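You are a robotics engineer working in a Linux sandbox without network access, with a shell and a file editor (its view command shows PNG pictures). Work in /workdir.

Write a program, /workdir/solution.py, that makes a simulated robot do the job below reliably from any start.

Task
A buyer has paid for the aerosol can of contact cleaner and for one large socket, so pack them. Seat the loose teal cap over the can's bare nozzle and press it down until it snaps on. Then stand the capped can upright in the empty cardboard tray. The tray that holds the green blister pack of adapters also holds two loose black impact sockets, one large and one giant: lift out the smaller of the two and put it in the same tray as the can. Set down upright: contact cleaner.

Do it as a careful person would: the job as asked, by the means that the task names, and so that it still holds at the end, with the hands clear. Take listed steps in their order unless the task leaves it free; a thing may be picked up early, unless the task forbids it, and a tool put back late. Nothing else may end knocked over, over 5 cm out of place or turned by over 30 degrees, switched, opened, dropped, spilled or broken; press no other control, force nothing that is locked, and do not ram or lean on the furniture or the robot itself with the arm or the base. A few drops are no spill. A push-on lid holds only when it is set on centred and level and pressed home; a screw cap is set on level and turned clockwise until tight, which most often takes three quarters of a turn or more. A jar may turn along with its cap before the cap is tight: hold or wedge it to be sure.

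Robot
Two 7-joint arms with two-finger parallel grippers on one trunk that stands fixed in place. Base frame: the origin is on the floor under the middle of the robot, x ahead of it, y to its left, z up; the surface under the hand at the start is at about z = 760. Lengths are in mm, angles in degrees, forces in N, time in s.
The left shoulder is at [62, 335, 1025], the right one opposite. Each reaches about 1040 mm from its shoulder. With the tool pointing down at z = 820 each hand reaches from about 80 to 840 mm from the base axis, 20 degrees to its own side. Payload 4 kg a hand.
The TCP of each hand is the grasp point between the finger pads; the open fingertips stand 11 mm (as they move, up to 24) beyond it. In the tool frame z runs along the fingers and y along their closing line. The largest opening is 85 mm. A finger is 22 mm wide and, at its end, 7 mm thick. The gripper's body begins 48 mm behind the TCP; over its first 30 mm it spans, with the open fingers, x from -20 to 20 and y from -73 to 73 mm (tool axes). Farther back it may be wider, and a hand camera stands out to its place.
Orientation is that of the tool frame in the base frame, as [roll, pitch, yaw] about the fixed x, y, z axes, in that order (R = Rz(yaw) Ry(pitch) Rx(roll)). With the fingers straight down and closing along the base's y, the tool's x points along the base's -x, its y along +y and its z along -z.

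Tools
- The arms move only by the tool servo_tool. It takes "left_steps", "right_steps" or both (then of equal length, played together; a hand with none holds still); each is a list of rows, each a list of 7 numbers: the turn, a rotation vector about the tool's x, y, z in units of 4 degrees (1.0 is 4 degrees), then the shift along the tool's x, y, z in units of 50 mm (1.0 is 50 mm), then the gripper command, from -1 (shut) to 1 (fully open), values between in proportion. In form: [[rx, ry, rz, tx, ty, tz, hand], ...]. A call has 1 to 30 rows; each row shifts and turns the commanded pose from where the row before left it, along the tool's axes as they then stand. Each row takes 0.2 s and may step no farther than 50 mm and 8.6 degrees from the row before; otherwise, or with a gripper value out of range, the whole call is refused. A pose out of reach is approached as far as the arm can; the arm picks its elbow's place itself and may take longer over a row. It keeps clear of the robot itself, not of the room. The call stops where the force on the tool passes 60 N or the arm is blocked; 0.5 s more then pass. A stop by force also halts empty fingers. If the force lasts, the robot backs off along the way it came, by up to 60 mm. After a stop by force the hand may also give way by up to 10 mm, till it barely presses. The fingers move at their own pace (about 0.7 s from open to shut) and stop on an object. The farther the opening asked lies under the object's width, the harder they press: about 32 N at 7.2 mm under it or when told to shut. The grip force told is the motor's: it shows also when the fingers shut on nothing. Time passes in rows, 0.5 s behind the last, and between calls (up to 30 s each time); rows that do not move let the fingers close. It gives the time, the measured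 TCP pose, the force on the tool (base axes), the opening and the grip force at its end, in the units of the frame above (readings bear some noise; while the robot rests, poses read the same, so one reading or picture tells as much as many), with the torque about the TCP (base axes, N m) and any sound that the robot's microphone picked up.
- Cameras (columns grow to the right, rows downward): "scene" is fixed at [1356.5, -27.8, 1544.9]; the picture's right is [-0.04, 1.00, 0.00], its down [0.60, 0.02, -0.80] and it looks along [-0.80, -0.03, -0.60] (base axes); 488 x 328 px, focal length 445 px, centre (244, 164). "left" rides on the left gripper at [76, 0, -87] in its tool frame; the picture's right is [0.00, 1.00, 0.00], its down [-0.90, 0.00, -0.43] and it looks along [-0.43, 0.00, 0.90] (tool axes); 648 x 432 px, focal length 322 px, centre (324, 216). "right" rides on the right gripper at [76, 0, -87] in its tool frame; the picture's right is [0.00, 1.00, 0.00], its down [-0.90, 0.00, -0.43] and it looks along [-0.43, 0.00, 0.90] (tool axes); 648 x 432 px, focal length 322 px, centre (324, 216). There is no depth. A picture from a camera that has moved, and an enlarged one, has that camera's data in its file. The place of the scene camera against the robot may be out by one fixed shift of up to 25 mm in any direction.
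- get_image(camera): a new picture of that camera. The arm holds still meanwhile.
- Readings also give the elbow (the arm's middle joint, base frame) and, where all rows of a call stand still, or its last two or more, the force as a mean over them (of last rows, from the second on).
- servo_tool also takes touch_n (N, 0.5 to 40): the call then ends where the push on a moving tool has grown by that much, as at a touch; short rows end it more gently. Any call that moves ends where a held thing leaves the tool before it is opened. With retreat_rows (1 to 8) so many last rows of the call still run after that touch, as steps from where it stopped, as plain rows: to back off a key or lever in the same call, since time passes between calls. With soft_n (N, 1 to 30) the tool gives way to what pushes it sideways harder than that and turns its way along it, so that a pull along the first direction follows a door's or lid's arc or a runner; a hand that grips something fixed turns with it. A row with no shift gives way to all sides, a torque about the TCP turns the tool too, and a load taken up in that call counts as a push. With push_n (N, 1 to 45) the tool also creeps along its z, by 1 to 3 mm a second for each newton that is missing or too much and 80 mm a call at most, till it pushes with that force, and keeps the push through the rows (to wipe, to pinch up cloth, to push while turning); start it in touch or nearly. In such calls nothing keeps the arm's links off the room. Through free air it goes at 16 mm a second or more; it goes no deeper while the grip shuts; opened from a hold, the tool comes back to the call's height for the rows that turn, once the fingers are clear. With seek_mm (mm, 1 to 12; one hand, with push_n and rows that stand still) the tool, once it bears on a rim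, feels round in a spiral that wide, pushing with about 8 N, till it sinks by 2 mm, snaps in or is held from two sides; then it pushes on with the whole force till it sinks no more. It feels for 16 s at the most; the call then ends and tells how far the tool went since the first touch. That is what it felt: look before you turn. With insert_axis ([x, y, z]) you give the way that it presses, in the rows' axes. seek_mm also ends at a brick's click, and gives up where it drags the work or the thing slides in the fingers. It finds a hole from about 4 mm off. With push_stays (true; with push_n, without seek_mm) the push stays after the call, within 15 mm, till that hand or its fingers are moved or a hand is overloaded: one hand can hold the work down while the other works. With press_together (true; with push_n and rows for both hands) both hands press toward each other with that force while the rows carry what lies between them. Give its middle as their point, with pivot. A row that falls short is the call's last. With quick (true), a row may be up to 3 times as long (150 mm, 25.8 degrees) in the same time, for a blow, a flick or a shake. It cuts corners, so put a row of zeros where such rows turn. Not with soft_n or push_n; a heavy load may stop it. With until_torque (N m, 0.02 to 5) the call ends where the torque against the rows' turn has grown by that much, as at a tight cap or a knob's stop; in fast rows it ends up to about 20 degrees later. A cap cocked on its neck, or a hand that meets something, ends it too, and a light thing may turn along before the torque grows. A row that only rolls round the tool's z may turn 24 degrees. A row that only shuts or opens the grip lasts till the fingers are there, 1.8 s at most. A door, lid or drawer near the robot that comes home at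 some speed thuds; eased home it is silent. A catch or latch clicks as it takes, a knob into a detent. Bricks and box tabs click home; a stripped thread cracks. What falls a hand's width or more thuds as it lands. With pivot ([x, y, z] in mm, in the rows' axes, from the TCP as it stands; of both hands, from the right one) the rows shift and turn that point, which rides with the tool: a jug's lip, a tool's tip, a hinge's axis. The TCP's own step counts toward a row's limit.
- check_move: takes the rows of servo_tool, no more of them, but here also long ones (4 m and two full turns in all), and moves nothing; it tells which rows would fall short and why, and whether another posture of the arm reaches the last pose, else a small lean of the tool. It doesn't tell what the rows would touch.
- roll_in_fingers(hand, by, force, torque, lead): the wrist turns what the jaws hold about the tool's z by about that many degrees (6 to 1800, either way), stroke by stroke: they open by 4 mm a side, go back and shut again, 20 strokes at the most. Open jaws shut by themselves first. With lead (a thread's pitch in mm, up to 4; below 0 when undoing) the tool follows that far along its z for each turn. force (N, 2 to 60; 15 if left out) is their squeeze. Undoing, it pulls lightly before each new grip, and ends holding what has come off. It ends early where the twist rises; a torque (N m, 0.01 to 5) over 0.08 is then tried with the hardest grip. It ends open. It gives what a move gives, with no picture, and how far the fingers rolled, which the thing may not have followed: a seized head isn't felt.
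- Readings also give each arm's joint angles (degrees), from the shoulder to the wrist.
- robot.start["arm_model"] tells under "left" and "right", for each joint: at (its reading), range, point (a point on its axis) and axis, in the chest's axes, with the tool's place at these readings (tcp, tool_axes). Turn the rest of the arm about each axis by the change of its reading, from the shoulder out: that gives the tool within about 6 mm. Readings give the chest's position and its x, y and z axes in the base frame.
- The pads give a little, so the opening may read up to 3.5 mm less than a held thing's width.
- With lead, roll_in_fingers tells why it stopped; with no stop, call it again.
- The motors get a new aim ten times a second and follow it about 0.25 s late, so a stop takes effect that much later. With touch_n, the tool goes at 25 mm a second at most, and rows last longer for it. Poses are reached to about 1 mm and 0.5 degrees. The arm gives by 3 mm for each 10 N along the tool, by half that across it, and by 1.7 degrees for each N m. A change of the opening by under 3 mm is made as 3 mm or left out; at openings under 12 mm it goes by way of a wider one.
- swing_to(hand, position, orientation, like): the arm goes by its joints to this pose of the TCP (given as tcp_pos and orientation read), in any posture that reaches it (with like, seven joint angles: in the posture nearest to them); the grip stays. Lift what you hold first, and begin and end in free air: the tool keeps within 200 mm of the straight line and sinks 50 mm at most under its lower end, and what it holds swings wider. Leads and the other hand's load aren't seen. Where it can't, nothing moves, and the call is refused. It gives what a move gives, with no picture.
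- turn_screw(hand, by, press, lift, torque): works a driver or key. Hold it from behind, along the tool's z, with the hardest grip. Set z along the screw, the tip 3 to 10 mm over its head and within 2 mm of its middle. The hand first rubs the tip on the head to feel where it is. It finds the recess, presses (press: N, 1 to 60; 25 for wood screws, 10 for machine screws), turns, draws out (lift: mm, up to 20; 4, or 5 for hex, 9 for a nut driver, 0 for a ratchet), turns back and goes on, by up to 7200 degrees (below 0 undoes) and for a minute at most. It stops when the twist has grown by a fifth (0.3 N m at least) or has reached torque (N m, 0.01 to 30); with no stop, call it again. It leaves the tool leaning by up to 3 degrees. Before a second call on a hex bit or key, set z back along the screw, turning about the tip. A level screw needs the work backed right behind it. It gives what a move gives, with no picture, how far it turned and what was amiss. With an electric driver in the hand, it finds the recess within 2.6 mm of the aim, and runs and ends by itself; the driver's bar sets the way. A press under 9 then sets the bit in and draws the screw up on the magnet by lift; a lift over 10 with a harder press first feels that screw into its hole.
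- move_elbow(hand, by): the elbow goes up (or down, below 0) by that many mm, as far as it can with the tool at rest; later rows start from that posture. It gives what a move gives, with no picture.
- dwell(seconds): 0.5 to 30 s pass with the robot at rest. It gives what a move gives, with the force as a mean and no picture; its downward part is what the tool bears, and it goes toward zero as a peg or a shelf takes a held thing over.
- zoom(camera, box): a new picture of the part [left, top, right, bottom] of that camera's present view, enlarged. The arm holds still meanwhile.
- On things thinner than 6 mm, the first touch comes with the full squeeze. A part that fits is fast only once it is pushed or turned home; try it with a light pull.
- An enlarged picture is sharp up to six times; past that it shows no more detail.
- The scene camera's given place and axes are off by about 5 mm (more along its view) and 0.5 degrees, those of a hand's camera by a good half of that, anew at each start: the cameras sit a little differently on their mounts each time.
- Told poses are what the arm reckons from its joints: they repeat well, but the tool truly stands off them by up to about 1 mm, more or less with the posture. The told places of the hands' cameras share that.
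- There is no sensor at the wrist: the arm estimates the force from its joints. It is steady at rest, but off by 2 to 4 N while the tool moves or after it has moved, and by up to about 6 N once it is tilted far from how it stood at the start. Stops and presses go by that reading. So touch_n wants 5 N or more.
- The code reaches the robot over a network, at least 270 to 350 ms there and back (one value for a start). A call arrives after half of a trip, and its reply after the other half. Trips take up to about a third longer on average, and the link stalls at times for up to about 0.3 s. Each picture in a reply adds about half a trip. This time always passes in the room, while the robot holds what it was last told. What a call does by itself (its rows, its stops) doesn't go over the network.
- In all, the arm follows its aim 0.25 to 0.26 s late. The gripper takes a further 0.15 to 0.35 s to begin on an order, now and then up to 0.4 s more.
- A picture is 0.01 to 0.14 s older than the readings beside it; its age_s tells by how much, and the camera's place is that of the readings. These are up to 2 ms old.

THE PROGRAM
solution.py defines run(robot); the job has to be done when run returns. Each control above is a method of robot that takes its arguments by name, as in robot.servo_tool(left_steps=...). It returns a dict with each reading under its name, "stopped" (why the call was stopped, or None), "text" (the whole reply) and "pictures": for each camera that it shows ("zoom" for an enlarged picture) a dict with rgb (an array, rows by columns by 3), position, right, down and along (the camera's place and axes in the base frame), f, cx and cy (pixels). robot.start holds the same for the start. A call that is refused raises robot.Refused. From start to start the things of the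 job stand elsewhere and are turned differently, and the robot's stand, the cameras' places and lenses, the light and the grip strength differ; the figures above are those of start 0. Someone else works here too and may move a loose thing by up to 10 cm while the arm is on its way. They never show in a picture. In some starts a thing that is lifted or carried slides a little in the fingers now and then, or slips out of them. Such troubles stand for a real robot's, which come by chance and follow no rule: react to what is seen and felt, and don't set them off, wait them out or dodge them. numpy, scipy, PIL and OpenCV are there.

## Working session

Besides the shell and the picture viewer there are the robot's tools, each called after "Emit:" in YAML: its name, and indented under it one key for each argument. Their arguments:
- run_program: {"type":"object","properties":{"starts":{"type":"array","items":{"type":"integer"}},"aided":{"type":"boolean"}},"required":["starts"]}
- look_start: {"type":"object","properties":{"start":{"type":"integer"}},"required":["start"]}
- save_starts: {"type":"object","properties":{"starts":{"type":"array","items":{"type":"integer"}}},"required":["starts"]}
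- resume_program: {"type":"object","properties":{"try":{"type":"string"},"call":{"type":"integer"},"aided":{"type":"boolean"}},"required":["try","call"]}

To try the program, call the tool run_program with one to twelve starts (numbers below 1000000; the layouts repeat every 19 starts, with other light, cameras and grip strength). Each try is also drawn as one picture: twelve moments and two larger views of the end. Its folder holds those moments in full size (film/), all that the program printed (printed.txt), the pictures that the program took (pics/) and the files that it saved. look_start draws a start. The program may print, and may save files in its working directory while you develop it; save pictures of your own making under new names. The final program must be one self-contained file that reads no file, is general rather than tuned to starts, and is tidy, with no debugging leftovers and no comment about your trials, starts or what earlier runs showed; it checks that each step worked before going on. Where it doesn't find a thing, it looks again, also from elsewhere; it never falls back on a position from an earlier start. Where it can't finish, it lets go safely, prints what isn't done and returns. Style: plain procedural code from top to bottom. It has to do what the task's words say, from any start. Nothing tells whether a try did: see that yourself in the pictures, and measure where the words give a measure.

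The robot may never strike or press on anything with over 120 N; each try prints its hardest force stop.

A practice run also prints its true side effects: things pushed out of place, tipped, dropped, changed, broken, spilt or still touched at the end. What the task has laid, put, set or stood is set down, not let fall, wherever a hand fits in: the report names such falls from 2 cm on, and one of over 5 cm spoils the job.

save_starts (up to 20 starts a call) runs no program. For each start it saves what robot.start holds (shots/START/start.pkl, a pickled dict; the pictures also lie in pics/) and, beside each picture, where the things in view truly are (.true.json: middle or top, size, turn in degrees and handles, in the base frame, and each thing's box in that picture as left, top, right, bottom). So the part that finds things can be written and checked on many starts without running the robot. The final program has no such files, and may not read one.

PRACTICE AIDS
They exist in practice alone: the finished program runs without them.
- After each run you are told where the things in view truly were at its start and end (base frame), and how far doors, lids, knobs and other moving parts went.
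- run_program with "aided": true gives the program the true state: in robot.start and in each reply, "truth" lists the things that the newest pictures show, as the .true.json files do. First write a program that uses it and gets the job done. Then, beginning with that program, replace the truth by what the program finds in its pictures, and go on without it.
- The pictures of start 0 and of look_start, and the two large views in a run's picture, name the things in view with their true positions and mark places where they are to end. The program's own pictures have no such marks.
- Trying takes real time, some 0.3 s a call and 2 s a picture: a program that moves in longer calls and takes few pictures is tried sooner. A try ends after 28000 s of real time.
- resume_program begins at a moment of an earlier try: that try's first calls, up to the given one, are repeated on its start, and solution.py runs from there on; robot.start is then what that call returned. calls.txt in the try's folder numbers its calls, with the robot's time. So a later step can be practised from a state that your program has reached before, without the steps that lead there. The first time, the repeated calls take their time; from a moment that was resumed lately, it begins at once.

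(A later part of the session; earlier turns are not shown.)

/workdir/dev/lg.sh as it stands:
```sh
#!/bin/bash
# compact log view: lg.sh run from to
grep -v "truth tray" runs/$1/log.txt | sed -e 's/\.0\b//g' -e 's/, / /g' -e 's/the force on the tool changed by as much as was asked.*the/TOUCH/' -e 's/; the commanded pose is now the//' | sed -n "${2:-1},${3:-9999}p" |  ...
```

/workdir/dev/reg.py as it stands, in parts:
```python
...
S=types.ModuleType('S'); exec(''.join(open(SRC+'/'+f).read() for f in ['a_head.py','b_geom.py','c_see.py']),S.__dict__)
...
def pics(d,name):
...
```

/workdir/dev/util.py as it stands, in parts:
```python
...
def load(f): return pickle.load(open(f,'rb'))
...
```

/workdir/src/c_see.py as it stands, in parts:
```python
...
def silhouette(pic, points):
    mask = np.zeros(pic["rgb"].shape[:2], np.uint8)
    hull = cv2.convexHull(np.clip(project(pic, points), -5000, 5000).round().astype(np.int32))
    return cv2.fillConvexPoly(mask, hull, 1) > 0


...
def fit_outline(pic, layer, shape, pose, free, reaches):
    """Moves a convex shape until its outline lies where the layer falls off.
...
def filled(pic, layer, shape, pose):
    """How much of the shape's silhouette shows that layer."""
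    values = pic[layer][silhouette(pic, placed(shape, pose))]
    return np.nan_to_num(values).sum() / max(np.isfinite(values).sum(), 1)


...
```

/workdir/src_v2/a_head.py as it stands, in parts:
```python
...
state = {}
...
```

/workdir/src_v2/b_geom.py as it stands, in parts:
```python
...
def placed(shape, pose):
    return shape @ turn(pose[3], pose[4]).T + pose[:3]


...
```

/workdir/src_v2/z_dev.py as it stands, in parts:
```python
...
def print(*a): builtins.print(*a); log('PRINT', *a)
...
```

View /tmp/a.png

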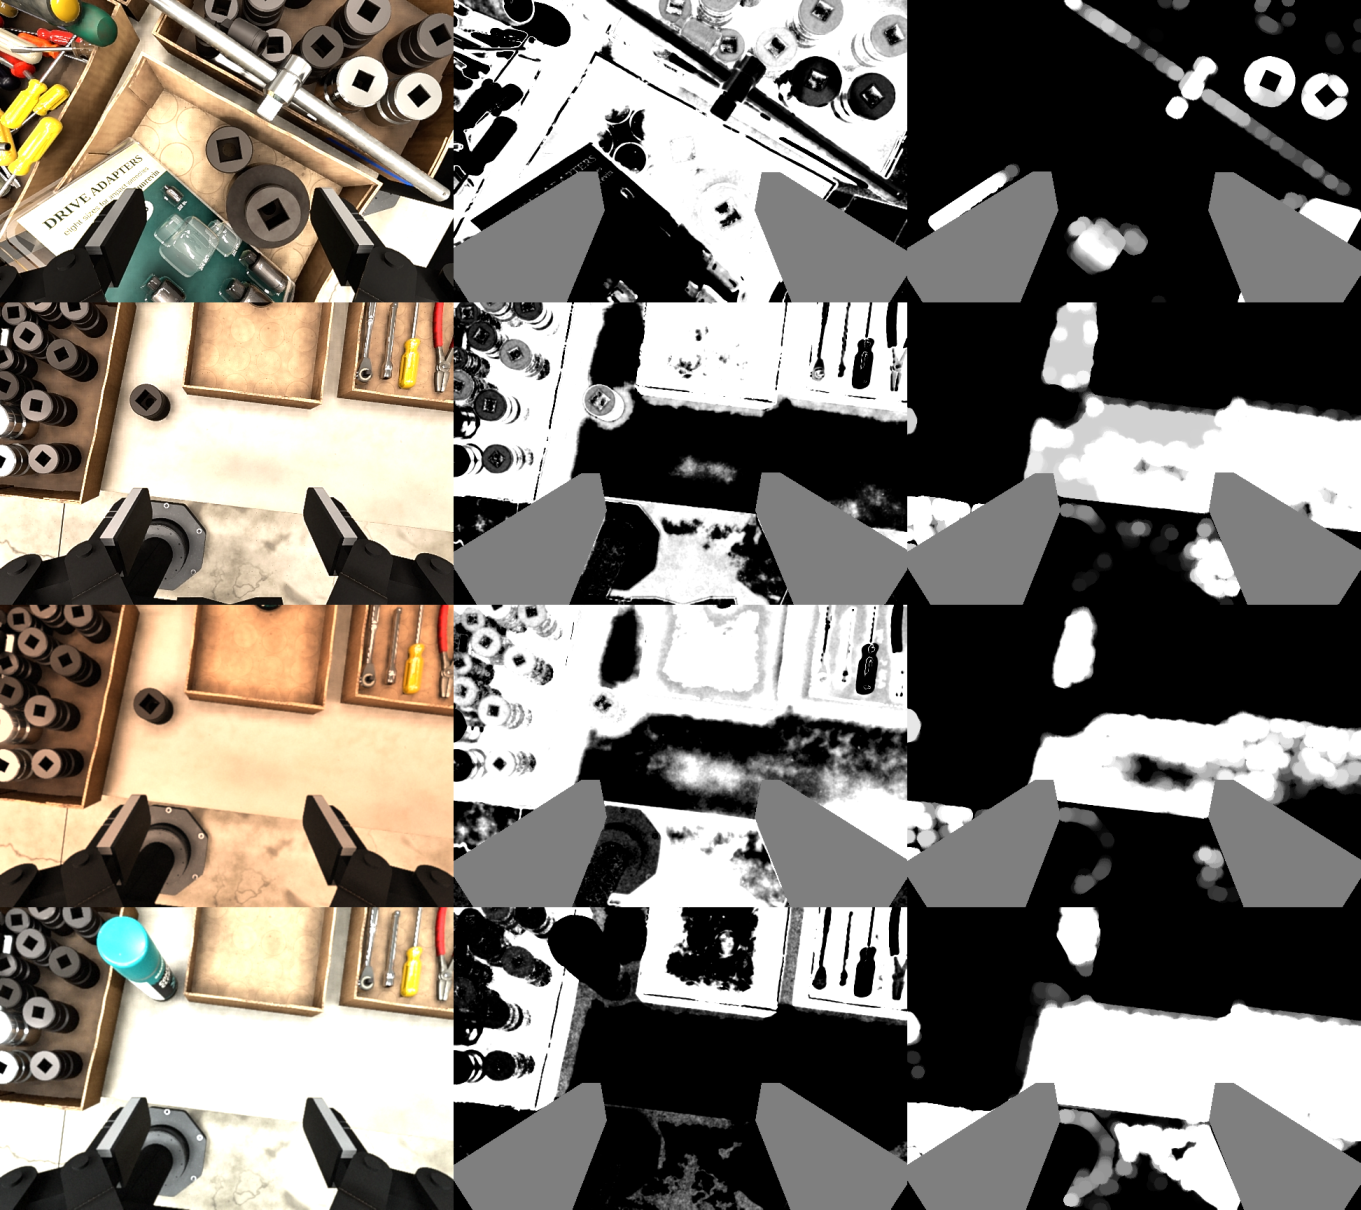

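Emit:
run_program:
  starts: [45,534,521,501,523,524]
  aided: true

```text
start 45: the program ran to its end; ended at 221 s after 130 calls; force stops 0; side effects: none; picture: runs/029_start45/film.png
truly, at the start (base frame, mm): contact cleaner can middle [571.0, -400.0, 841.0], turned 74.0 degrees; sold tray top [850.0, -310.0, 764.0], turned -90.0 degrees; large impact socket middle [687.0, 275.0, 792.0], turned -52.0 degrees; lid middle [560.0, -300.0, 783.0], turned -90.0 degrees; impact socket middle [530.0, 36.0, 794.0], turned -34.0 degrees; socket middle [518.0, 111.0, 794.0], turned -21.0 degrees; impact socket middle [620.0, 55.0, 796.0], turned -4.0 degrees; socket middle [587.0, 130.0, 796.0], turned -86.0 degrees; sliding t-bar middle [654.0, 184.0, 838.0], turned 175.0 degrees; impact socket middle [647.0, 116.0, 795.0], turned -17.0 degrees; sliding head middle [667.0, 183.0, 838.0], slid to 0.0 (shut -171.0, open 197.0); heavy socket tray middle [651.0, 68.0, 790.0], turned -90.0 degrees; impact socket middle [713.0, 24.0, 794.0], turned -57.0 degrees; drive adapter middle [737.0, 151.0, 827.0], turned -6.0 degrees
truly, at the end (base frame, mm): contact cleaner can middle [907.0, -307.0, 844.0], turned 45.0 degrees; large impact socket middle [687.0, 275.0, 792.0], turned -52.0 degrees; sliding t-bar middle [654.0, 184.0, 838.0], turned 175.0 degrees; sliding head middle [667.0, 183.0, 838.0], slid to 0.0 (shut -171.0, open 197.0); socket middle [587.0, 130.0, 796.0], turned -86.0 degrees; socket middle [518.0, 111.0, 794.0], turned -21.0 degrees; impact socket middle [647.0, 116.0, 795.0], turned -17.0 degrees; impact socket middle [620.0, 55.0, 796.0], turned -4.0 degrees; drive adapter middle [737.0, 151.0, 827.0], turned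 -6.0 degrees; impact socket middle [530.0, 36.0, 794.0], turned -34.0 degrees; impact socket middle [698.0, 136.0, 790.0], turned -59.0 degrees; giant impact socket middle [611.0, 314.0, 806.0], turned -122.0 degrees; heavy socket tray middle [651.0, 68.0, 790.0], turned -90.0 degrees; impact socket middle [737.0, 86.0, 794.0], turned -26.0 degrees; extension bar middle [694.0, 172.0, 774.0], turned 178.0 degrees; impact socket middle [713.0, 24.0, 794.0], turned -57.0 degrees
truly, parts that move: sliding head slides from -171 (shut) to 197 (open) mm: 0 at the start, 0 to 0 on the way, 0 at the end; pliers handle turns from 0 (shut) to 32 (open) degrees: 13 at the start, 13 to 13 on the way, 13 at the end
Trying again: the thing isn't where it was seen
Trying again: the thing isn't where it was seen
Trying again: the large socket isn't to be seen
Trying again: the large socket isn't to be seen
Stopped: the large socket isn't to be seen. Not done: put the socket in the tray; check the tray.

start 534: the program ran to its end; ended at 472 s after 231 calls; force stops 0; side effects: socket large tipped; picture: runs/029_start534/film.png
truly, at the start (base frame, mm): contact cleaner can middle [499.0, -78.0, 841.0], turned 40.0 degrees; sold tray top [800.0, -260.0, 764.0], turned -90.0 degrees; large impact socket middle [637.0, 325.0, 792.0], turned -52.0 degrees; lid middle [510.0, -250.0, 783.0], turned -90.0 degrees; impact socket middle [480.0, 86.0, 794.0], turned -34.0 degrees; socket middle [468.0, 161.0, 794.0], turned -21.0 degrees; socket middle [537.0, 180.0, 796.0], turned -86.0 degrees; impact socket middle [570.0, 105.0, 796.0], turned -4.0 degrees; sliding t-bar middle [604.0, 234.0, 838.0], turned 175.0 degrees; sliding head middle [617.0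, 233.0, 838.0], slid to 0.0 (shut -171.0, open 197.0); ratchet handle middle [795.0, -475.0, 777.0], turned 0.0 degrees; impact socket middle [597.0, 166.0, 795.0], turned -17.0 degrees; flat screwdriver middle [795.0, -560.0, 776.0], turned 0.0 degrees; extension bar middle [785.0, -520.0, 771.0], turned 0.0 degrees; sold tray middle [800.0, -260.0, 787.0], turned -90.0 degrees; heavy socket tray middle [601.0, 118.0, 790.0], turned -90.0 degrees
truly, at the end (base frame, mm): contact cleaner can middle [849.0, -247.0, 844.0], turned -24.0 degrees; sold tray top [800.0, -260.0, 764.0], turned -90.0 degrees; large impact socket middle [807.0, -334.0, 794.0], turned -55.0 degrees; sliding t-bar middle [604.0, 234.0, 838.0], turned 175.0 degrees; sliding head middle [617.0, 233.0, 838.0], slid to 0.0 (shut -171.0, open 197.0); drive adapter middle [687.0, 201.0, 827.0], turned -6.0 degrees; socket middle [537.0, 180.0, 796.0], turned -86.0 degrees; impact socket middle [570.0, 105.0, 796.0], turned -4.0 degrees; impact socket middle [597.0, 166.0, 795.0], turned -17.0 degrees; socket middle [468.0, 161.0, 794.0], turned -21.0 degrees; impact socket middle [480.0, 86.0, 794.0], turned -34.0 degrees; impact socket middle [648.0, 186.0, 790.0], turned -59.0 degrees; impact socket middle [663.0, 74.0, 794.0], turned -57.0 degrees; heavy socket tray middle [601.0, 118.0, 790.0], turned -90.0 degrees; impact socket middle [687.0, 136.0, 794.0], turned -26.0 degrees; drive adapter middle [726.0, 212.0, 810.0], turned -77.0 degrees
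truly, parts that move: sliding head slides from -171 (shut) to 197 (open) mm: 0 at the start, 0 to 0 on the way, 0 at the end; pliers handle turns from 0 (shut) to 32 (open) degrees: 0.8 at the start, 0.8 to 13 on the way, 13 at the end
Trying again: the thing isn't where it was seen
Trying again: the thing isn't where it was seen
Trying again: the thing isn't where it was seen
Trying again: the thing isn't where it was seen
Trying again: the large socket isn't to be seen
Trying again: the large socket isn't to be seen
Stopped: the large socket isn't to be seen. Not done: put the socket in the tray; check the tray.

start 521: the program ran to its end; ended at 217 s after 126 calls; force stops 0; side effects: none; picture: runs/029_start521/film.png
truly, at the start (base frame, mm): contact cleaner can middle [529.0, -243.0, 841.0], turned 87.0 degrees; sold tray top [750.0, -360.0, 764.0], turned -90.0 degrees; large impact socket middle [587.0, 225.0, 792.0], turned -52.0 degrees; sliding t-bar middle [554.0, 134.0, 838.0], turned 175.0 degrees; sliding head middle [567.0, 133.0, 838.0], slid to 0.0 (shut -171.0, open 197.0); lid middle [460.0, -350.0, 783.0], turned -90.0 degrees; socket middle [487.0, 80.0, 796.0], turned -86.0 degrees; socket middle [418.0, 61.0, 794.0], turned -21.0 degrees; impact socket middle [520.0, 5.0, 796.0], turned -4.0 degrees; impact socket middle [430.0, -14.0, 794.0], turned -34.0 degrees; impact socket middle [547.0, 66.0, 795.0], turned -17.0 degrees; drive adapter middle [637.0, 101.0, 827.0], turned -6.0 degrees; impact socket middle [598.0, 86.0, 790.0], turned -59.0 degrees; heavy socket tray middle [551.0, 18.0, 790.0], turned -90.0 degrees; impact socket middle [613.0, -26.0, 794.0], turned -57.0 degrees; impact socket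 middle [637.0, 36.0, 794.0], turned -26.0 degrees
truly, at the end (base frame, mm): contact cleaner can middle [807.0, -360.0, 844.0], turned 31.0 degrees; sold tray top [750.0, -360.0, 764.0], turned -90.0 degrees; large impact socket middle [669.0, -402.0, 792.0], turned -115.0 degrees; lid middle [807.0, -360.0, 916.0], turned -136.0 degrees; sold tray middle [750.0, -360.0, 787.0], turned -90.0 degrees; sliding head middle [567.0, 133.0, 838.0], slid to 0.0 (shut -171.0, open 197.0); sliding t-bar middle [554.0, 134.0, 838.0], turned 175.0 degrees; drive adapter middle [637.0, 101.0, 827.0], turned -6.0 degrees; drive adapter middle [676.0, 113.0, 810.0], turned -77.0 degrees; impact socket middle [598.0, 86.0, 790.0], turned -59.0 degrees; impact socket middle [547.0, 66.0, 795.0], turned -17.0 degrees; deep socket middle [879.0, -177.0, 791.0], turned 7.0 degrees; impact socket middle [637.0, 36.0, 794.0], turned -26.0 degrees; socket middle [824.0, -162.0, 780.0], turned 3.0 degrees; impact socket middle [679.0, 74.0, 789.0], turned -77.0 degrees; socket middle [487.0, 80.0, 796.0], turned -86.0 degrees
truly, parts that move: sliding head slides from -171 (shut) to 197 (open) mm: 0 at the start, 0 to 0 on the way, 0 at the end
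Trying again: the socket isn't where it was seen
Done: the capped can and the large socket stand in the tray.

start 501: the program ran to its end; ended at 293 s after 159 calls; force stops 0; side effects: none; picture: runs/029_start501/film.png
truly, at the start (base frame, mm): contact cleaner can middle [571.0, -400.0, 841.0], turned 74.0 degrees; sold tray top [850.0, -310.0, 764.0], turned -90.0 degrees; large impact socket middle [687.0, 275.0, 792.0], turned -52.0 degrees; impact socket middle [530.0, 36.0, 794.0], turned -34.0 degrees; impact socket middle [620.0, 55.0, 796.0], turned -4.0 degrees; socket middle [518.0, 111.0, 794.0], turned -21.0 degrees; socket middle [587.0, 130.0, 796.0], turned -86.0 degrees; sliding t-bar middle [654.0, 184.0, 838.0], turned 175.0 degrees; sliding head middle [667.0, 183.0, 838.0], slid to 0.0 (shut -171.0, open 197.0); impact socket middle [647.0, 116.0, 795.0], turned -17.0 degrees; heavy socket tray middle [651.0, 68.0, 790.0], turned -90.0 degrees; impact socket middle [713.0, 24.0, 794.0], turned -57.0 degrees; drive adapter middle [737.0, 151.0, 827.0], turned -6.0 degrees; impact socket middle [698.0, 136.0, 790.0], turned -59.0 degrees; impact socket middle [737.0, 86.0, 794.0], turned -26.0 degrees; lid middle [560.0, -300.0, 783.0], turned -90.0 degrees
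truly, at the end (base frame, mm): contact cleaner can middle [900.0, -306.0, 844.0], turned 46.0 degrees; sold tray top [850.0, -310.0, 764.0], turned -90.0 degrees; large impact socket middle [764.0, -266.0, 792.0], turned 96.0 degrees; lid middle [900.0, -306.0, 916.0], turned 180.0 degrees; sold tray middle [850.0, -310.0, 787.0], turned -90.0 degrees; sliding t-bar middle [654.0, 184.0, 838.0], turned 175.0 degrees; sliding head middle [667.0, 183.0, 838.0], slid to 0.0 (shut -171.0, open 197.0); socket middle [587.0, 130.0, 796.0], turned -86.0 degrees; drive adapter middle [737.0, 151.0, 827.0], turned -6.0 degrees; impact socket middle [647.0, 116.0, 795.0], turned -17.0 degrees; impact socket middle [620.0, 55.0, 796.0], turned -4.0 degrees; socket middle [518.0, 111.0, 794.0], turned -21.0 degrees; deep socket middle [979.0, -127.0, 791.0], turned 7.0 degrees; socket middle [924.0, -112.0, 780.0], turned 3.0 degrees; impact socket middle [530.0, 36.0, 794.0], turned -34.0 degrees; impact socket middle [698.0, 136.0, 790.0], turned -59.0 degrees
truly, parts that move: sliding head slides from -171 (shut) to 197 (open) mm: 0 at the start, 0 to 0 on the way, 0 at the end
Trying again: the can slid in the fingers
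Trying again: the held thing slipped out
Done: the capped can and the large socket stand in the tray.

start 523: the program ran to its end; ended at 202 s after 117 calls; force stops 0; side effects: none; picture: runs/029_start523/film.png
truly, at the start (base frame, mm): contact cleaner can middle [701.0, -176.0, 841.0], turned -89.0 degrees; sold tray top [750.0, -360.0, 764.0], turned -90.0 degrees; large impact socket middle [587.0, 225.0, 792.0], turned -52.0 degrees; sliding t-bar middle [554.0, 134.0, 838.0], turned 175.0 degrees; sliding head middle [567.0, 133.0, 838.0], slid to 0.0 (shut -171.0, open 197.0); socket middle [487.0, 80.0, 796.0], turned -86.0 degrees; socket middle [418.0, 61.0, 794.0], turned -21.0 degrees; impact socket middle [547.0, 66.0, 795.0], turned -17.0 degrees; impact socket middle [520.0, 5.0, 796.0], turned -4.0 degrees; impact socket middle [430.0, -14.0, 794.0], turned -34.0 degrees; drive adapter middle [637.0, 101.0, 827.0], turned -6.0 degrees; impact socket middle [598.0, 86.0, 790.0], turned -59.0 degrees; heavy socket tray middle [551.0, 19.0, 790.0], turned -90.0 degrees; giant impact socket middle [511.0, 264.0, 806.0], turned -122.0 degrees; impact socket middle [637.0, 36.0, 794.0], turned -26.0 degrees; impact socket middle [613.0, -26.0, 794.0], turned -57.0 degrees
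truly, at the end (base frame, mm): contact cleaner can middle [802.0, -357.0, 844.0], turned -120.0 degrees; sold tray top [750.0, -360.0, 764.0], turned -90.0 degrees; large impact socket middle [673.0, -398.0, 792.0], turned -111.0 degrees; lid middle [802.0, -357.0, 916.0], turned -107.0 degrees; sold tray middle [750.0, -360.0, 787.0], turned -90.0 degrees; sliding head middle [567.0, 133.0, 838.0], slid to 0.0 (shut -171.0, open 197.0); sliding t-bar middle [554.0, 134.0, 838.0], turned 175.0 degrees; drive adapter middle [637.0, 101.0, 827.0], turned -6.0 degrees; drive adapter middle [676.0, 113.0, 810.0], turned -77.0 degrees; impact socket middle [598.0, 86.0, 790.0], turned -59.0 degrees; impact socket middle [547.0, 66.0, 795.0], turned -17.0 degrees; deep socket middle [879.0, -177.0, 791.0], turned 7.0 degrees; impact socket middle [637.0, 36.0, 794.0], turned -26.0 degrees; socket middle [824.0, -162.0, 780.0], turned 3.0 degrees; impact socket middle [679.0, 74.0, 789.0], turned -77.0 degrees; flat screwdriver middle [867.0, 186.0, 873.0], turned 3.0 degrees
truly, parts that move: sliding head slides from -171 (shut) to 197 (open) mm: 0 at the start, 0 to 0 on the way, 0 at the end
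Done: the capped can and the large socket stand in the tray.

start 524: the program ran to its end; ended at 221 s after 123 calls; force stops 0; side effects: none; picture: runs/029_start524/film.png
truly, at the start (base frame, mm): contact cleaner can middle [629.0, -74.0, 841.0], turned 106.0 degrees; sold tray top [850.0, -260.0, 764.0], turned -90.0 degrees; large impact socket middle [687.0, 325.0, 792.0], turned -52.0 degrees; lid middle [560.0, -250.0, 783.0], turned -90.0 degrees; socket middle [518.0, 161.0, 794.0], turned -21.0 degrees; impact socket middle [530.0, 86.0, 794.0], turned -34.0 degrees; socket middle [587.0, 180.0, 796.0], turned -86.0 degrees; impact socket middle [620.0, 105.0, 796.0], turned -4.0 degrees; sliding t-bar middle [654.0, 234.0, 838.0], turned 175.0 degrees; sliding head middle [667.0, 233.0, 838.0], slid to 0.0 (shut -171.0, open 197.0); impact socket middle [647.0, 166.0, 795.0], turned -17.0 degrees; heavy socket tray middle [651.0, 118.0, 790.0], turned -90.0 degrees; drive adapter middle [737.0, 201.0, 827.0], turned -6.0 degrees; impact socket middle [698.0, 186.0, 790.0], turned -59.0 degrees; impact socket middle [713.0, 74.0, 794.0], turned -57.0 degrees; giant impact socket middle [611.0, 364.0, 806.0], turned -122.0 degrees
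truly, at the end (base frame, mm): contact cleaner can middle [903.0, -252.0, 844.0], turned 62.0 degrees; sold tray top [850.0, -260.0, 764.0], turned -90.0 degrees; large impact socket middle [767.0, -215.0, 792.0], turned 84.0 degrees; lid middle [903.0, -252.0, 916.0], turned -120.0 degrees; sold tray middle [850.0, -260.0, 787.0], turned -90.0 degrees; sliding t-bar middle [654.0, 234.0, 838.0], turned 175.0 degrees; sliding head middle [667.0, 233.0, 838.0], slid to 0.0 (shut -171.0, open 197.0); impact socket middle [620.0, 105.0, 796.0], turned -4.0 degrees; socket middle [587.0, 180.0, 796.0], turned -86.0 degrees; impact socket middle [647.0, 166.0, 795.0], turned -17.0 degrees; impact socket middle [530.0, 86.0, 794.0], turned -34.0 degrees; drive adapter middle [737.0, 201.0, 827.0], turned -6.0 degrees; socket middle [518.0, 161.0, 794.0], turned -21.0 degrees; deep socket middle [979.0, -77.0, 791.0], turned 7.0 degrees; socket middle [924.0, -62.0, 780.0], turned 3.0 degrees; impact socket middle [713.0, 74.0, 794.0], turned -57.0 degrees
truly, parts that move: sliding head slides from -171 (shut) to 197 (open) mm: 0 at the start, 0 to 0 on the way, 0 at the end
Done: the capped can and the large socket stand in the tray.
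```

```bash
cd /workdir && grep -n "find_pack\|find_socket\|PRINT\|mount" runs/029_start45/log.txt | cut -c1-170 | head -30; echo; grep -n "find_\(pack\|socket\|fallen\|tray\)\|PRINT\|mount\|truth sock\|thud\|left the\|tip_over\|carry\|handover" runs/029_start534/log.txt | sed -e 's/\.0\b//g' -e 's/, / /g' | cut -c1-150 | head -120
```

```text
103:   find_pack ['pic31'] -> [672.5, 443.9, 840.0] 0.0s
104:   find_socket ['pic31', [672.5, 443.9, 840.0], 240, 'card'] -> [684.4, 280.4, 792.0, 39.1, 0.0] 0.5s
106:   find_socket ['pic32', [684.4, 280.4, 792.0, 39.1, 0.0], 110, 'card'] -> [684.0, 278.3, 792.0, 38.6, 0.0] 0.2s
108:   find_socket ['pic33', [684.0, 278.3, 792.0, 38.6, 0.0], 110, 'card'] -> [688.6, 278.1, 792.0, 37.9, 0.0] 0.2s
110:   find_socket ['pic34', [686.2, 276.3, 792.0], 110, 'card'] -> [604.1, 319.7, 792.0, 58.6, 0.0] 0.2s
112:   find_socket ['pic35', [604.1, 319.7, 792.0, 58.6, 0.0], 110, 'card'] -> [684.2, 277.3, 792.0, 38.5, 0.0] 0.2s
114:   find_socket ['pic36', [684.2, 277.3, 792.0, 38.5, 0.0], 110, 'card'] -> [604.0, 319.6, 792.0, 58.2, 0.0] 0.2s
116:   find_socket ['pic37', [604.0, 319.6, 792.0, 58.2, 0.0], 110, 'card'] -> [684.2, 277.5, 792.0, 37.6, 0.0] 0.2s
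117:PRINT Trying again: the thing isn't where it was seen
120:   find_pack ['pic38'] -> [673.6, 440.3, 840.0] 0.0s
121:   find_socket ['pic38', [673.6, 440.3, 840.0], 240, 'card'] -> [684.0, 277.0, 792.0, 39.0, 0.0] 0.6s
123:   find_socket ['pic39', [684.0, 277.0, 792.0, 39.0, 0.0], 110, 'card'] -> [683.9, 278.3, 792.0, 38.1, 0.0] 0.2s
125:   find_socket ['pic40', [683.9, 278.3, 792.0, 38.1, 0.0], 110, 'card'] -> [688.6, 278.0, 792.0, 38.5, 0.0] 0.2s
127:   find_socket ['pic41', [686.1, 276.2, 792.0], 110, 'card'] -> [603.6, 319.7, 792.0, 58.2, 0.0] 0.2s
129:   find_socket ['pic42', [603.6, 319.7, 792.0, 58.2, 0.0], 110, 'card'] -> [684.4, 277.4, 792.0, 37.8, 0.0] 0.2s
131:   find_socket ['pic43', [684.4, 277.4, 792.0, 37.8, 0.0], 110, 'card'] -> [603.9, 319.5, 792.0, 58.9, 0.0] 0.2s
133:   find_socket ['pic44', [603.9, 319.5, 792.0, 58.9, 0.0], 110, 'card'] -> [684.3, 276.9, 792.0, 37.9, 0.0] 0.2s
134:PRINT Trying again: the thing isn't where it was seen
137:   find_pack ['pic45'] -> [674.2, 439.8, 840.0] 0.0s
138:   find_socket ['pic45', [674.2, 439.8, 840.0], 240, 'card'] -> [684.0, 276.8, 792.0, 38.8, 0.0] 0.6s
140:   find_pack ['pic46'] -> None 0.0s
142:   find_pack ['pic47'] -> [661.4, 443.8, 840.0] 0.0s
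143:   find_socket ['pic47', [661.4, 443.8, 840.0], 240, 'card'] -> [683.5, 278.8, 792.0, 37.8, 0.0] 0.6s
145:   find_pack ['pic48'] -> [628.9, 453.7, 840.0] 0.0s
146:   find_socket ['pic48', [628.9, 453.7, 840.0], 240, 'card'] -> [684.2, 275.0, 792.0, 37.2, 0.0] 0.3s
147:PRINT Trying again: the large socket isn't to be seen
150:   find_pack ['pic49'] -> [674.1, 439.6, 840.0] 0.0s
151:   find_socket ['pic49', [674.1, 439.6, 840.0], 240, 'card'] -> [684.2, 276.8, 792.0, 38.9, 0.0] 0.6s
153:   find_pack ['pic50'] -> [703.3, 417.9, 840.0] 0.0s
154:   find_socket ['pic50', [703.3, 417.9, 840.0], 240, 'card'] -> [686.0, 276.7, 792.0, 38.6, 0.0] 0.6s

3:        truth sock [637. 325. 792.] tilt 0 yaw -52
46:   find_tray ['pic10' [750 -300] 300 range(-90 90 15) 0.9] -> None 1.0s
47:   find_tray ['pic11' [750 -300] 300 range(-90 90 15) 0.9] -> [762.1 -300.1 787 -89.6 0] 1.0s
74:   find_tray ['pic20' [762.5 -300 787 -89.6 0] 132 [-104.6 -89.6 -74.6] 0.6 0.6] -> [849 -300.5 787 -90 0] 0.2s
80:   find_tray ['pic22' [849 -300.5 787 -90 0] 132 [-105 -90 -75] 0.6 0.7] -> None 0.2s
91:   find_tray ['pic26' [848.6 -300 787 -90 0] 132 [-105 -90 -75] 0.6 0.6] -> None 0.2s
97:   find_tray ['pic28' [848.6 -300 787 -90 0] 132 [-105 -90 -75] 0.6 0.7] -> None 0.1s
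103:   find_tray ['pic30' [848.6 -300 787 -90 0] 132 [-105 -90 -75] 0.6 0.6] -> None 0.1s
120:   handover_spot [] -> [681.6 -60 760] 0.1s
123:   find_pack ['pic35'] -> [631.6 487.3 840] 0.0s
124:   find_socket ['pic35' [631.6 487.3 840] 240 'card'] -> [638.5 326.5 792 38.7 0] 0.7s
127:   find_socket ['pic36' [638.5 326.5 792 38.7 0] 110 'card'] -> [635.3 326.1 792 37.6 0] 0.2s
129:   find_socket ['pic37' [635.3 326.1 792 37.6 0] 110 'card'] -> [638.3 325.7 792 38.5 0] 0.2s
131:   find_socket ['pic38' [636.7 324.6 792] 110 'card'] -> [637.1 324.2 792 38.1 0] 0.2s
136:   find_socket ['pic39' [637.1 324.2 792 38.1 0] 110 'card'] -> [636.4 324.1 792 38.8 0] 0.2s
140:        truth sock [636. 325. 923.] tilt 0 yaw -52
142:        truth sock [679. -58. 872.] tilt 1 yaw 162
144:        truth sock [678. -59. 813.] tilt 1 yaw 162
146:        truth sock [679. -58. 816.] tilt 1 yaw 163
148:        truth sock [679. -58. 788.] tilt 0 yaw 163
154:   find_socket ['pic40' [560 -330] 420 'bench'] -> [683.9 -54.4 788 73 0] 0.9s
156:   find_socket ['pic41' [683.9 -54.4 788 73 0] 110 'bench'] -> [680.8 -57 788 72.6 0] 0.2s
164:   find_socket ['pic43' [680.8 -57 788 72.6 0] 110 'bench'] -> [680 -58.2 788 72.9 0] 0.2s
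167:   find_tray ['pic44' [847.1 -299.8 787 -90.2 0] 132 [-105.2 -90.2 -75.2] 0.6 0.6] -> None 0.2s
170:        truth sock [680. -58. 860.] tilt 1 yaw 163
172:        truth sock [ 806. -378.  859.] tilt 0 yaw 87
174:        truth sock [ 808. -379.  842.] tilt 0 yaw 87
176:        truth sock [ 809. -379.  842.] tilt 1 yaw 87
178:        truth sock [ 808. -378.  842.] tilt 0 yaw 87
180:        truth sock [ 808. -378.  843.] tilt 1 yaw 87
182:        truth sock [ 808. -369.  840.] tilt 17 yaw 87
183:   carry ['right' [806.9 -379.7 806.9] -3.4 68 [849.7 -246.5 917 0 0]] -> None 0.0s
185:        truth sock [ 807. -334.  794.] tilt 92 yaw -55
188:   find_socket ['pic45' [806.9 -379.7 792] 110 'bench'] -> None 0.2s
189:   find_fallen_socket ['pic45' [806.9 -379.7 792] 110 'bench'] -> None 0.0s
190:   find_socket ['pic45' [847.1 -299.8 787 -90.2 0] 190 'card'] -> None 0.6s
191:   find_fallen_socket ['pic45' [847.1 -299.8 787 -90.2 0] 190 'card'] -> None 0.6s
192:PRINT Trying again: the thing isn't where it was seen
196:   find_socket ['pic46' [560 -330] 420 'bench'] -> None 0.9s
197:   find_fallen_socket ['pic46' [560 -330] 420 'bench'] -> None 0.4s
198:   find_socket ['pic46' [847.1 -299.8 787 -90.2 0] 190 'card'] -> None 0.3s
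199:   find_fallen_socket ['pic46' [847.1 -299.8 787 -90.2 0] 190 'card'] -> None 0.0s
200:   find_socket ['pic47' [560 -330] 420 'bench'] -> None 1.2s
201:   find_fallen_socket ['pic47' [560 -330] 420 'bench'] -> None 0.4s
202:   find_socket ['pic47' [847.1 -299.8 787 -90.2 0] 190 'card'] -> None 0.6s
203:   find_fallen_socket ['pic47' [847.1 -299.8 787 -90.2 0] 190 'card'] -> None 0.3s
205:   find_socket ['pic48' [560 -330] 420 'bench'] -> None 0.9s
206:   find_fallen_socket ['pic48' [560 -330] 420 'bench'] -> None 0.2s
207:   find_socket ['pic48' [847.1 -299.8 787 -90.2 0] 190 'card'] -> None 0.8s
208:   find_fallen_socket ['pic48' [847.1 -299.8 787 -90.2 0] 190 'card'] -> None 0.9s
209:   find_socket ['pic49' [560 -330] 420 'bench'] -> None 1.0s
210:   find_fallen_socket ['pic49' [560 -330] 420 'bench'] -> None 0.4s
211:   find_socket ['pic49' [847.1 -299.8 787 -90.2 0] 190 'card'] -> None 0.6s
212:   find_fallen_socket ['pic49' [847.1 -299.8 787 -90.2 0] 190 'card'] -> None 0.2s
214:   find_socket ['pic50' [560 -330] 420 'bench'] -> None 0.7s
215:   find_fallen_socket ['pic50' [560 -330] 420 'bench'] -> None 0.3s
216:   find_socket ['pic50' [847.1 -299.8 787 -90.2 0] 190 'card'] -> None 0.5s
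217:   find_fallen_socket ['pic50' [847.1 -299.8 787 -90.2 0] 190 'card'] -> None 0.6s
218:   find_socket ['pic51' [560 -330] 420 'bench'] -> None 1.3s
219:   find_fallen_socket ['pic51' [560 -330] 420 'bench'] -> [396.9 -633.1 790 56.7 90] 0.4s
222:   find_socket ['pic52' [396.9 -633.1 790 56.7 90] 110 'bench'] -> None 0.1s
223:   find_fallen_socket ['pic52' [396.9 -633.1 790 56.7 90] 110 'bench'] -> None 0.0s
224:   find_socket ['pic52' [847.1 -299.8 787 -90.2 0] 190 'card'] -> None 0.0s
225:   find_fallen_socket ['pic52' [847.1 -299.8 787 -90.2 0] 190 'card'] -> None 0.0s
226:PRINT Trying again: the thing isn't where it was seen
229:   find_socket ['pic53' [560 -330] 420 'bench'] -> None 0.9s
230:   find_fallen_socket ['pic53' [560 -330] 420 'bench'] -> None 0.4s
231:   find_socket ['pic53' [847.1 -299.8 787 -90.2 0] 190 'card'] -> None 0.3s
232:   find_fallen_socket ['pic53' [847.1 -299.8 787 -90.2 0] 190 'card'] -> None 0.0s
233:   find_socket ['pic54' [560 -330] 420 'bench'] -> None 1.2s
234:   find_fallen_socket ['pic54' [560 -330] 420 'bench'] -> None 0.4s
235:   find_socket ['pic54' [847.1 -299.8 787 -90.2 0] 190 'card'] -> None 0.7s
236:   find_fallen_socket ['pic54' [847.1 -299.8 787 -90.2 0] 190 'card'] -> None 0.3s
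239:   find_socket ['pic55' [560 -330] 420 'bench'] -> None 0.8s
240:   find_fallen_socket ['pic55' [560 -330] 420 'bench'] -> None 0.1s
241:   find_socket ['pic55' [847.1 -299.8 787 -90.2 0] 190 'card'] -> None 0.7s
242:   find_fallen_socket ['pic55' [847.1 -299.8 787 -90.2 0] 190 'card'] -> None 0.7s
243:   find_socket ['pic56' [560 -330] 420 'bench'] -> None 1.3s
244:   find_fallen_socket ['pic56' [560 -330] 420 'bench'] -> None 0.4s
245:   find_socket ['pic56' [847.1 -299.8 787 -90.2 0] 190 'card'] -> None 0.7s
246:   find_fallen_socket ['pic56' [847.1 -299.8 787 -90.2 0] 190 'card'] -> None 0.2s
248:   find_socket ['pic57' [560 -330] 420 'bench'] -> None 0.9s
249:   find_fallen_socket ['pic57' [560 -330] 420 'bench'] -> None 0.5s
250:   find_socket ['pic57' [847.1 -299.8 787 -90.2 0] 190 'card'] -> None 0.5s
251:   find_fallen_socket ['pic57' [847.1 -299.8 787 -90.2 0] 190 'card'] -> None 0.7s
252:   find_socket ['pic58' [560 -330] 420 'bench'] -> None 1.3s
253:   find_fallen_socket ['pic58' [560 -330] 420 'bench'] -> [396 -645.1 790 55.3 90] 0.4s
256:   find_socket ['pic59' [396 -645.1 790 55.3 90] 110 'bench'] -> None 0.1s
257:   find_fallen_socket ['pic59' [396 -645.1 790 55.3 90] 110 'bench'] -> None 0.0s
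258:   find_socket ['pic59' [847.1 -299.8 787 -90.2 0] 190 'card'] -> None 0.0s
259:   find_fallen_socket ['pic59' [847.1 -299.8 787 -90.2 0] 190 'card'] -> None 0.0s
260:PRINT Trying again: the thing isn't where it was seen
264:   find_socket ['pic60' [560 -330] 420 'bench'] -> None 1.0s
265:   find_fallen_socket ['pic60' [560 -330] 420 'bench'] -> None 0.5s
266:   find_socket ['pic60' [847.1 -299.8 787 -90.2 0] 190 'card'] -> None 0.3s
267:   find_fallen_socket ['pic60' [847.1 -299.8 787 -90.2 0] 190 'card'] -> None 0.0s
268:   find_socket ['pic61' [560 -330] 420 'bench'] -> None 1.2s
269:   find_fallen_socket ['pic61' [560 -330] 420 'bench'] -> None 0.5s
270:   find_socket ['pic61' [847.1 -299.8 787 -90.2 0] 190 'card'] -> [800.2 -288 792 10.5 0] 0.7s
272:   find_socket ['pic62' [800.2 -288 792 10.5 0] 110 'bench'] -> None 0.0s
273:   find_fallen_socket ['pic62' [800.2 -288 792 10.5 0] 110 'bench'] -> None 0.0s
274:   find_socket ['pic62' [847.1 -299.8 787 -90.2 0] 190 'card'] -> None 0.6s
275:   find_fallen_socket ['pic62' [847.1 -299.8 787 -90.2 0] 190 'card'] -> None 0.3s
276:PRINT Trying again: the thing isn't where it was seen
279:   find_socket ['pic63' [560 -330] 420 'bench'] -> None 1.2s
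280:   find_fallen_socket ['pic63' [560 -330] 420 'bench'] -> None 0.5s
281:   find_socket ['pic63' [847.1 -299.8 787 -90.2 0] 190 'card'] -> None 0.3s
282:   find_fallen_socket ['pic63' [847.1 -299.8 787 -90.2 0] 190 'card'] -> None 0.0s
283:   find_socket ['pic64' [560 -330] 420 'bench'] -> None 1.1s
284:   find_fallen_socket ['pic64' [560 -330] 420 'bench'] -> None 0.4s
285:   find_socket ['pic64' [847.1 -299.8 787 -90.2 0] 190 'card'] -> None 0.7s
286:   find_fallen_socket ['pic64' [847.1 -299.8 787 -90.2 0] 190 'card'] -> None 0.3s
288:   find_socket ['pic65' [560 -330] 420 'bench'] -> None 0.8s
289:   find_fallen_socket ['pic65' [560 -330] 420 'bench'] -> None 0.1s
290:   find_socket ['pic65' [847.1 -299.8 787 -90.2 0] 190 'card'] -> None 0.6s
291:   find_fallen_socket ['pic65' [847.1 -299.8 787 -90.2 0] 190 'card'] -> None 0.5s
292:   find_socket ['pic66' [560 -330] 420 'bench'] -> None 1.1s
293:   find_fallen_socket ['pic66' [560 -330] 420 'bench'] -> None 0.3s
294:   find_socket ['pic66' [847.1 -299.8 787 -90.2 0] 190 'card'] -> None 0.4s
295:   find_fallen_socket ['pic66' [847.1 -299.8 787 -90.2 0] 190 'card'] -> None 0.5s
```

```bash
cd /workdir && cat > dev/t12.py <<'E'
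import sys,os; sys.path.insert(0,'dev')
os.environ.setdefault('MAXP','70')
from reg import *
ims=[]; cache={}
layers=sys.argv[1].split(',')
for a in sys.argv[2:]:
    d,n,*name=a.split(':'); name=name[0] if name else 'none'; d='runs/'+d
    if (d,name) not in cache: cache[d,name]=pics(d,name); print(d,S.state['cast'])
    pic=cache[d,name]['pic'+n]
    row=[pic['rgb'][...,::-1]]+[cv2.cvtColor((np.nan_to_num(pic[l],nan=.5)*255).clip(0,255).astype(np.uint8),cv2.COLOR_GRAY2BGR) for l in layers]
    ims.append(np.hstack(row))
cv2.imwrite('/tmp/a.png',cv2.resize(np.vstack(ims),None,fx=.75,fy=.75,interpolation=cv2.INTER_AREA))
E
python dev/t12.py card,bench 029_start534:10 029_start534:11 029_start534:45 029_start45:34
```

```text
runs/029_start534 {'left': array([1.0271556 , 1.0024846 , 0.97043794], dtype=float32), 'right': array([1.0349013 , 1.0052494 , 0.95974076], dtype=float32)}
runs/029_start45 {'left': array([1.155425 , 0.9852729, 0.859231 ], dtype=float32), 'right': array([1.0466172, 1.0060489, 0.9476685], dtype=float32)}
```

View /tmp/a.png

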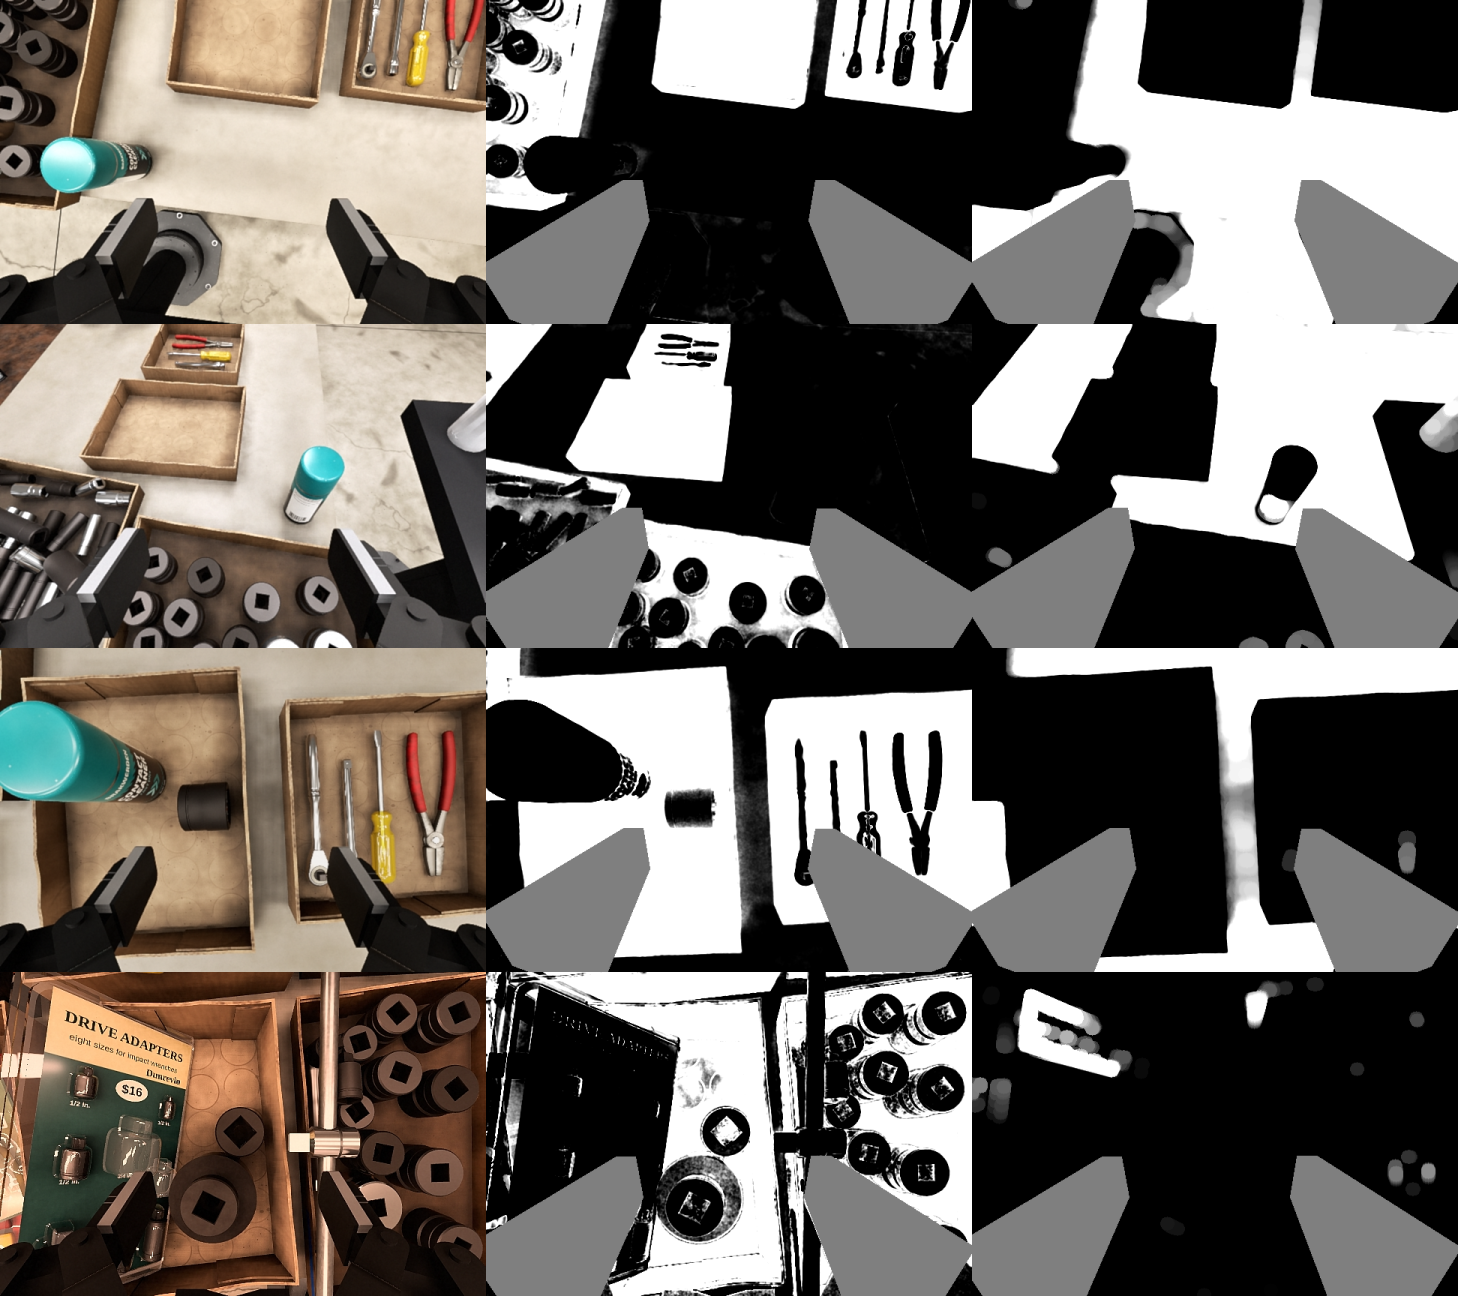

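```bash
cd /workdir && dev/lg.sh 029_start534 165 188 | cut -c1-130; grep -h -A8 -i '"giant' shots/0/pics/000_left.true.json | tr -d ' \n' | cut -c1-400; echo; python - <<'E'
import json
for t in json.load(open('/workdir/shots/0/pics/000_left.true.json')) if True else []:
    if isinstance(t,dict) and ('giant' in t['name'] or 'large' in t['name']): print(t)
E
cat > dev/t13.py <<'E'
import sys,os; sys.path.insert(0,'dev')
from reg import *
pic=pics('runs/029_start534','none')['pic45']
pose=np.array([807,-334,794,35+90,90.])
for yaw in (0,35,90,125):
    pose[3]=yaw
    p,s=S.fit_outline(pic,'shade',S.SOCKET_SHAPE,pose,[0,1,3],(16,8,4,2,1)); print(p.round(1),s,S.filled(pic,'black',S.SOCKET_SHAPE,p))
m=S.silhouette(pic,S.placed(S.SOCKET_SHAPE,p)); root=np.sqrt(pic['rgb'].astype(float))/S.state['cast']['right']
print(np.percentile((root[...,0]-root[...,2])[m],[10,50,90]),np.percentile(pic['light'][m],[10,50,90]))
E
python dev/t13.py
```

```text
    t197.9 r [680.2 -56.1 802.9] [72.6 15.1] F [-2 -0.1 3] gap 60.1 34.8 J [17 57 -3 62 -12 52 61] el 1255  
   find_tray ['pic44' [847.1 -299.8 787 -90.2 0] 132 [-105.2 -90.2 -75.2] 0.6 0.6] -> None 0.2s
   place_for_socket [[847.1 -299.8 787 -90.2 0] [849.7 -246.5 917 0 0] 42.9 15] -> [806.9 -379.7 806.9] 0.0s
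    t200.7 r [680.6 -56.9 875.5] [72.8 15.2] F [-4.1 0.7 -9.9] gap 60.1 34.6 J [16 52 -4 58 -11 62 59] el 1281  
        truth sock [680. -58. 860.] tilt 1 yaw 163
    t203.7 r [807.9 -378.8 873.9] [-3.3 14.8] F [-2.3 1.7 -6.3] gap 60.1 34.6 J [2 60 19 43 -19 64 8] el 1234  
        truth sock [ 806. -378.  859.] tilt 0 yaw 87
    t204.9 r [809.8 -379.8 856.9] [-3.3 15.7] F [-7 3.6 12.5] gap 60.1 34.6 J [2 60 19 46 -19 61 9] el 1231  
        truth sock [ 808. -379.  842.] tilt 0 yaw 87
    t205.9 r [811.6 -379.6 848.9] [-3.6 15.8] F [-1.9 0.2 22.2] gap 60.1 35.2 J [2 61 19 45 -19 60 9] el 1226  
        truth sock [ 809. -379.  842.] tilt 1 yaw 87
    t207 r [810.6 -379 839.5] [-3.2 15.4] F [0.3 2.2 25] gap 60.1 35 J [2 62 18 46 -19 59 9] el 1222  
        truth sock [ 808. -378.  842.] tilt 0 yaw 87
    t208.5 r [810.4 -378.8 839.5] [-3.3 15.4] F [-3.8 1.5 -1] gap 60.1 34.6 J [2 61 18 46 -19 59 9] el 1224  TOUCH  
        truth sock [ 808. -378.  843.] tilt 1 yaw 87
    t210.5 r [811.1 -377.3 840.5] [-3.3 15.5] F [-0.9 1.4 1] gap 85.1 0.1 J [3 62 18 46 -19 59 9] el 1224  
        truth sock [ 808. -369.  840.] tilt 17 yaw 87
   carry ['right' [806.9 -379.7 806.9] -3.4 68 [849.7 -246.5 917 0 0]] -> None 0.0s
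    t213.5 r [792 -377 904] [-3.3 15.3] F [-0.2 -0.1 -1.6] gap 85.1 0.1 J [3 55 18 48 -18 64 8] el 1263  
        truth sock [ 807. -334.  794.] tilt 92 yaw -55
    t214.9 r [791.9 -377.3 986] [-3.3 15.3] F [-3.5 1.5 0.1] gap 85.1 0.1 J [1 53 19 36 -17 77 6] el 1274  
    t216.2 r [774.6 -377.8 983.9] [-3.2 25] F [-0.8 0.9 -0.4] gap 85.1 0.1 J [6 42 21 62 -20 53 12] el 1333  
   find_socket ['pic45' [806.9 -379.7 792] 110 'bench'] -> None 0.2s
   find_fallen_socket ['pic45' [806.9 -379.7 792] 110 'bench'] -> None 0.0s

[ 807.8 -330.   794.     2.3   90. ] 0.5 0.5506324919055587
[ 807.8 -329.3  794.     2.    90. ] 0.525 0.5467272321688184
[ 808.7 -333.2  794.    89.9   90. ] 0.8333333333333334 0.541466576217956
[ 808.8 -333.2  794.    90.2   90. ] 0.8333333333333334 0.5410983151142031
[0.2991958  0.5713045  1.77549965] [0.29098952 0.46129635 0.59954101]
```

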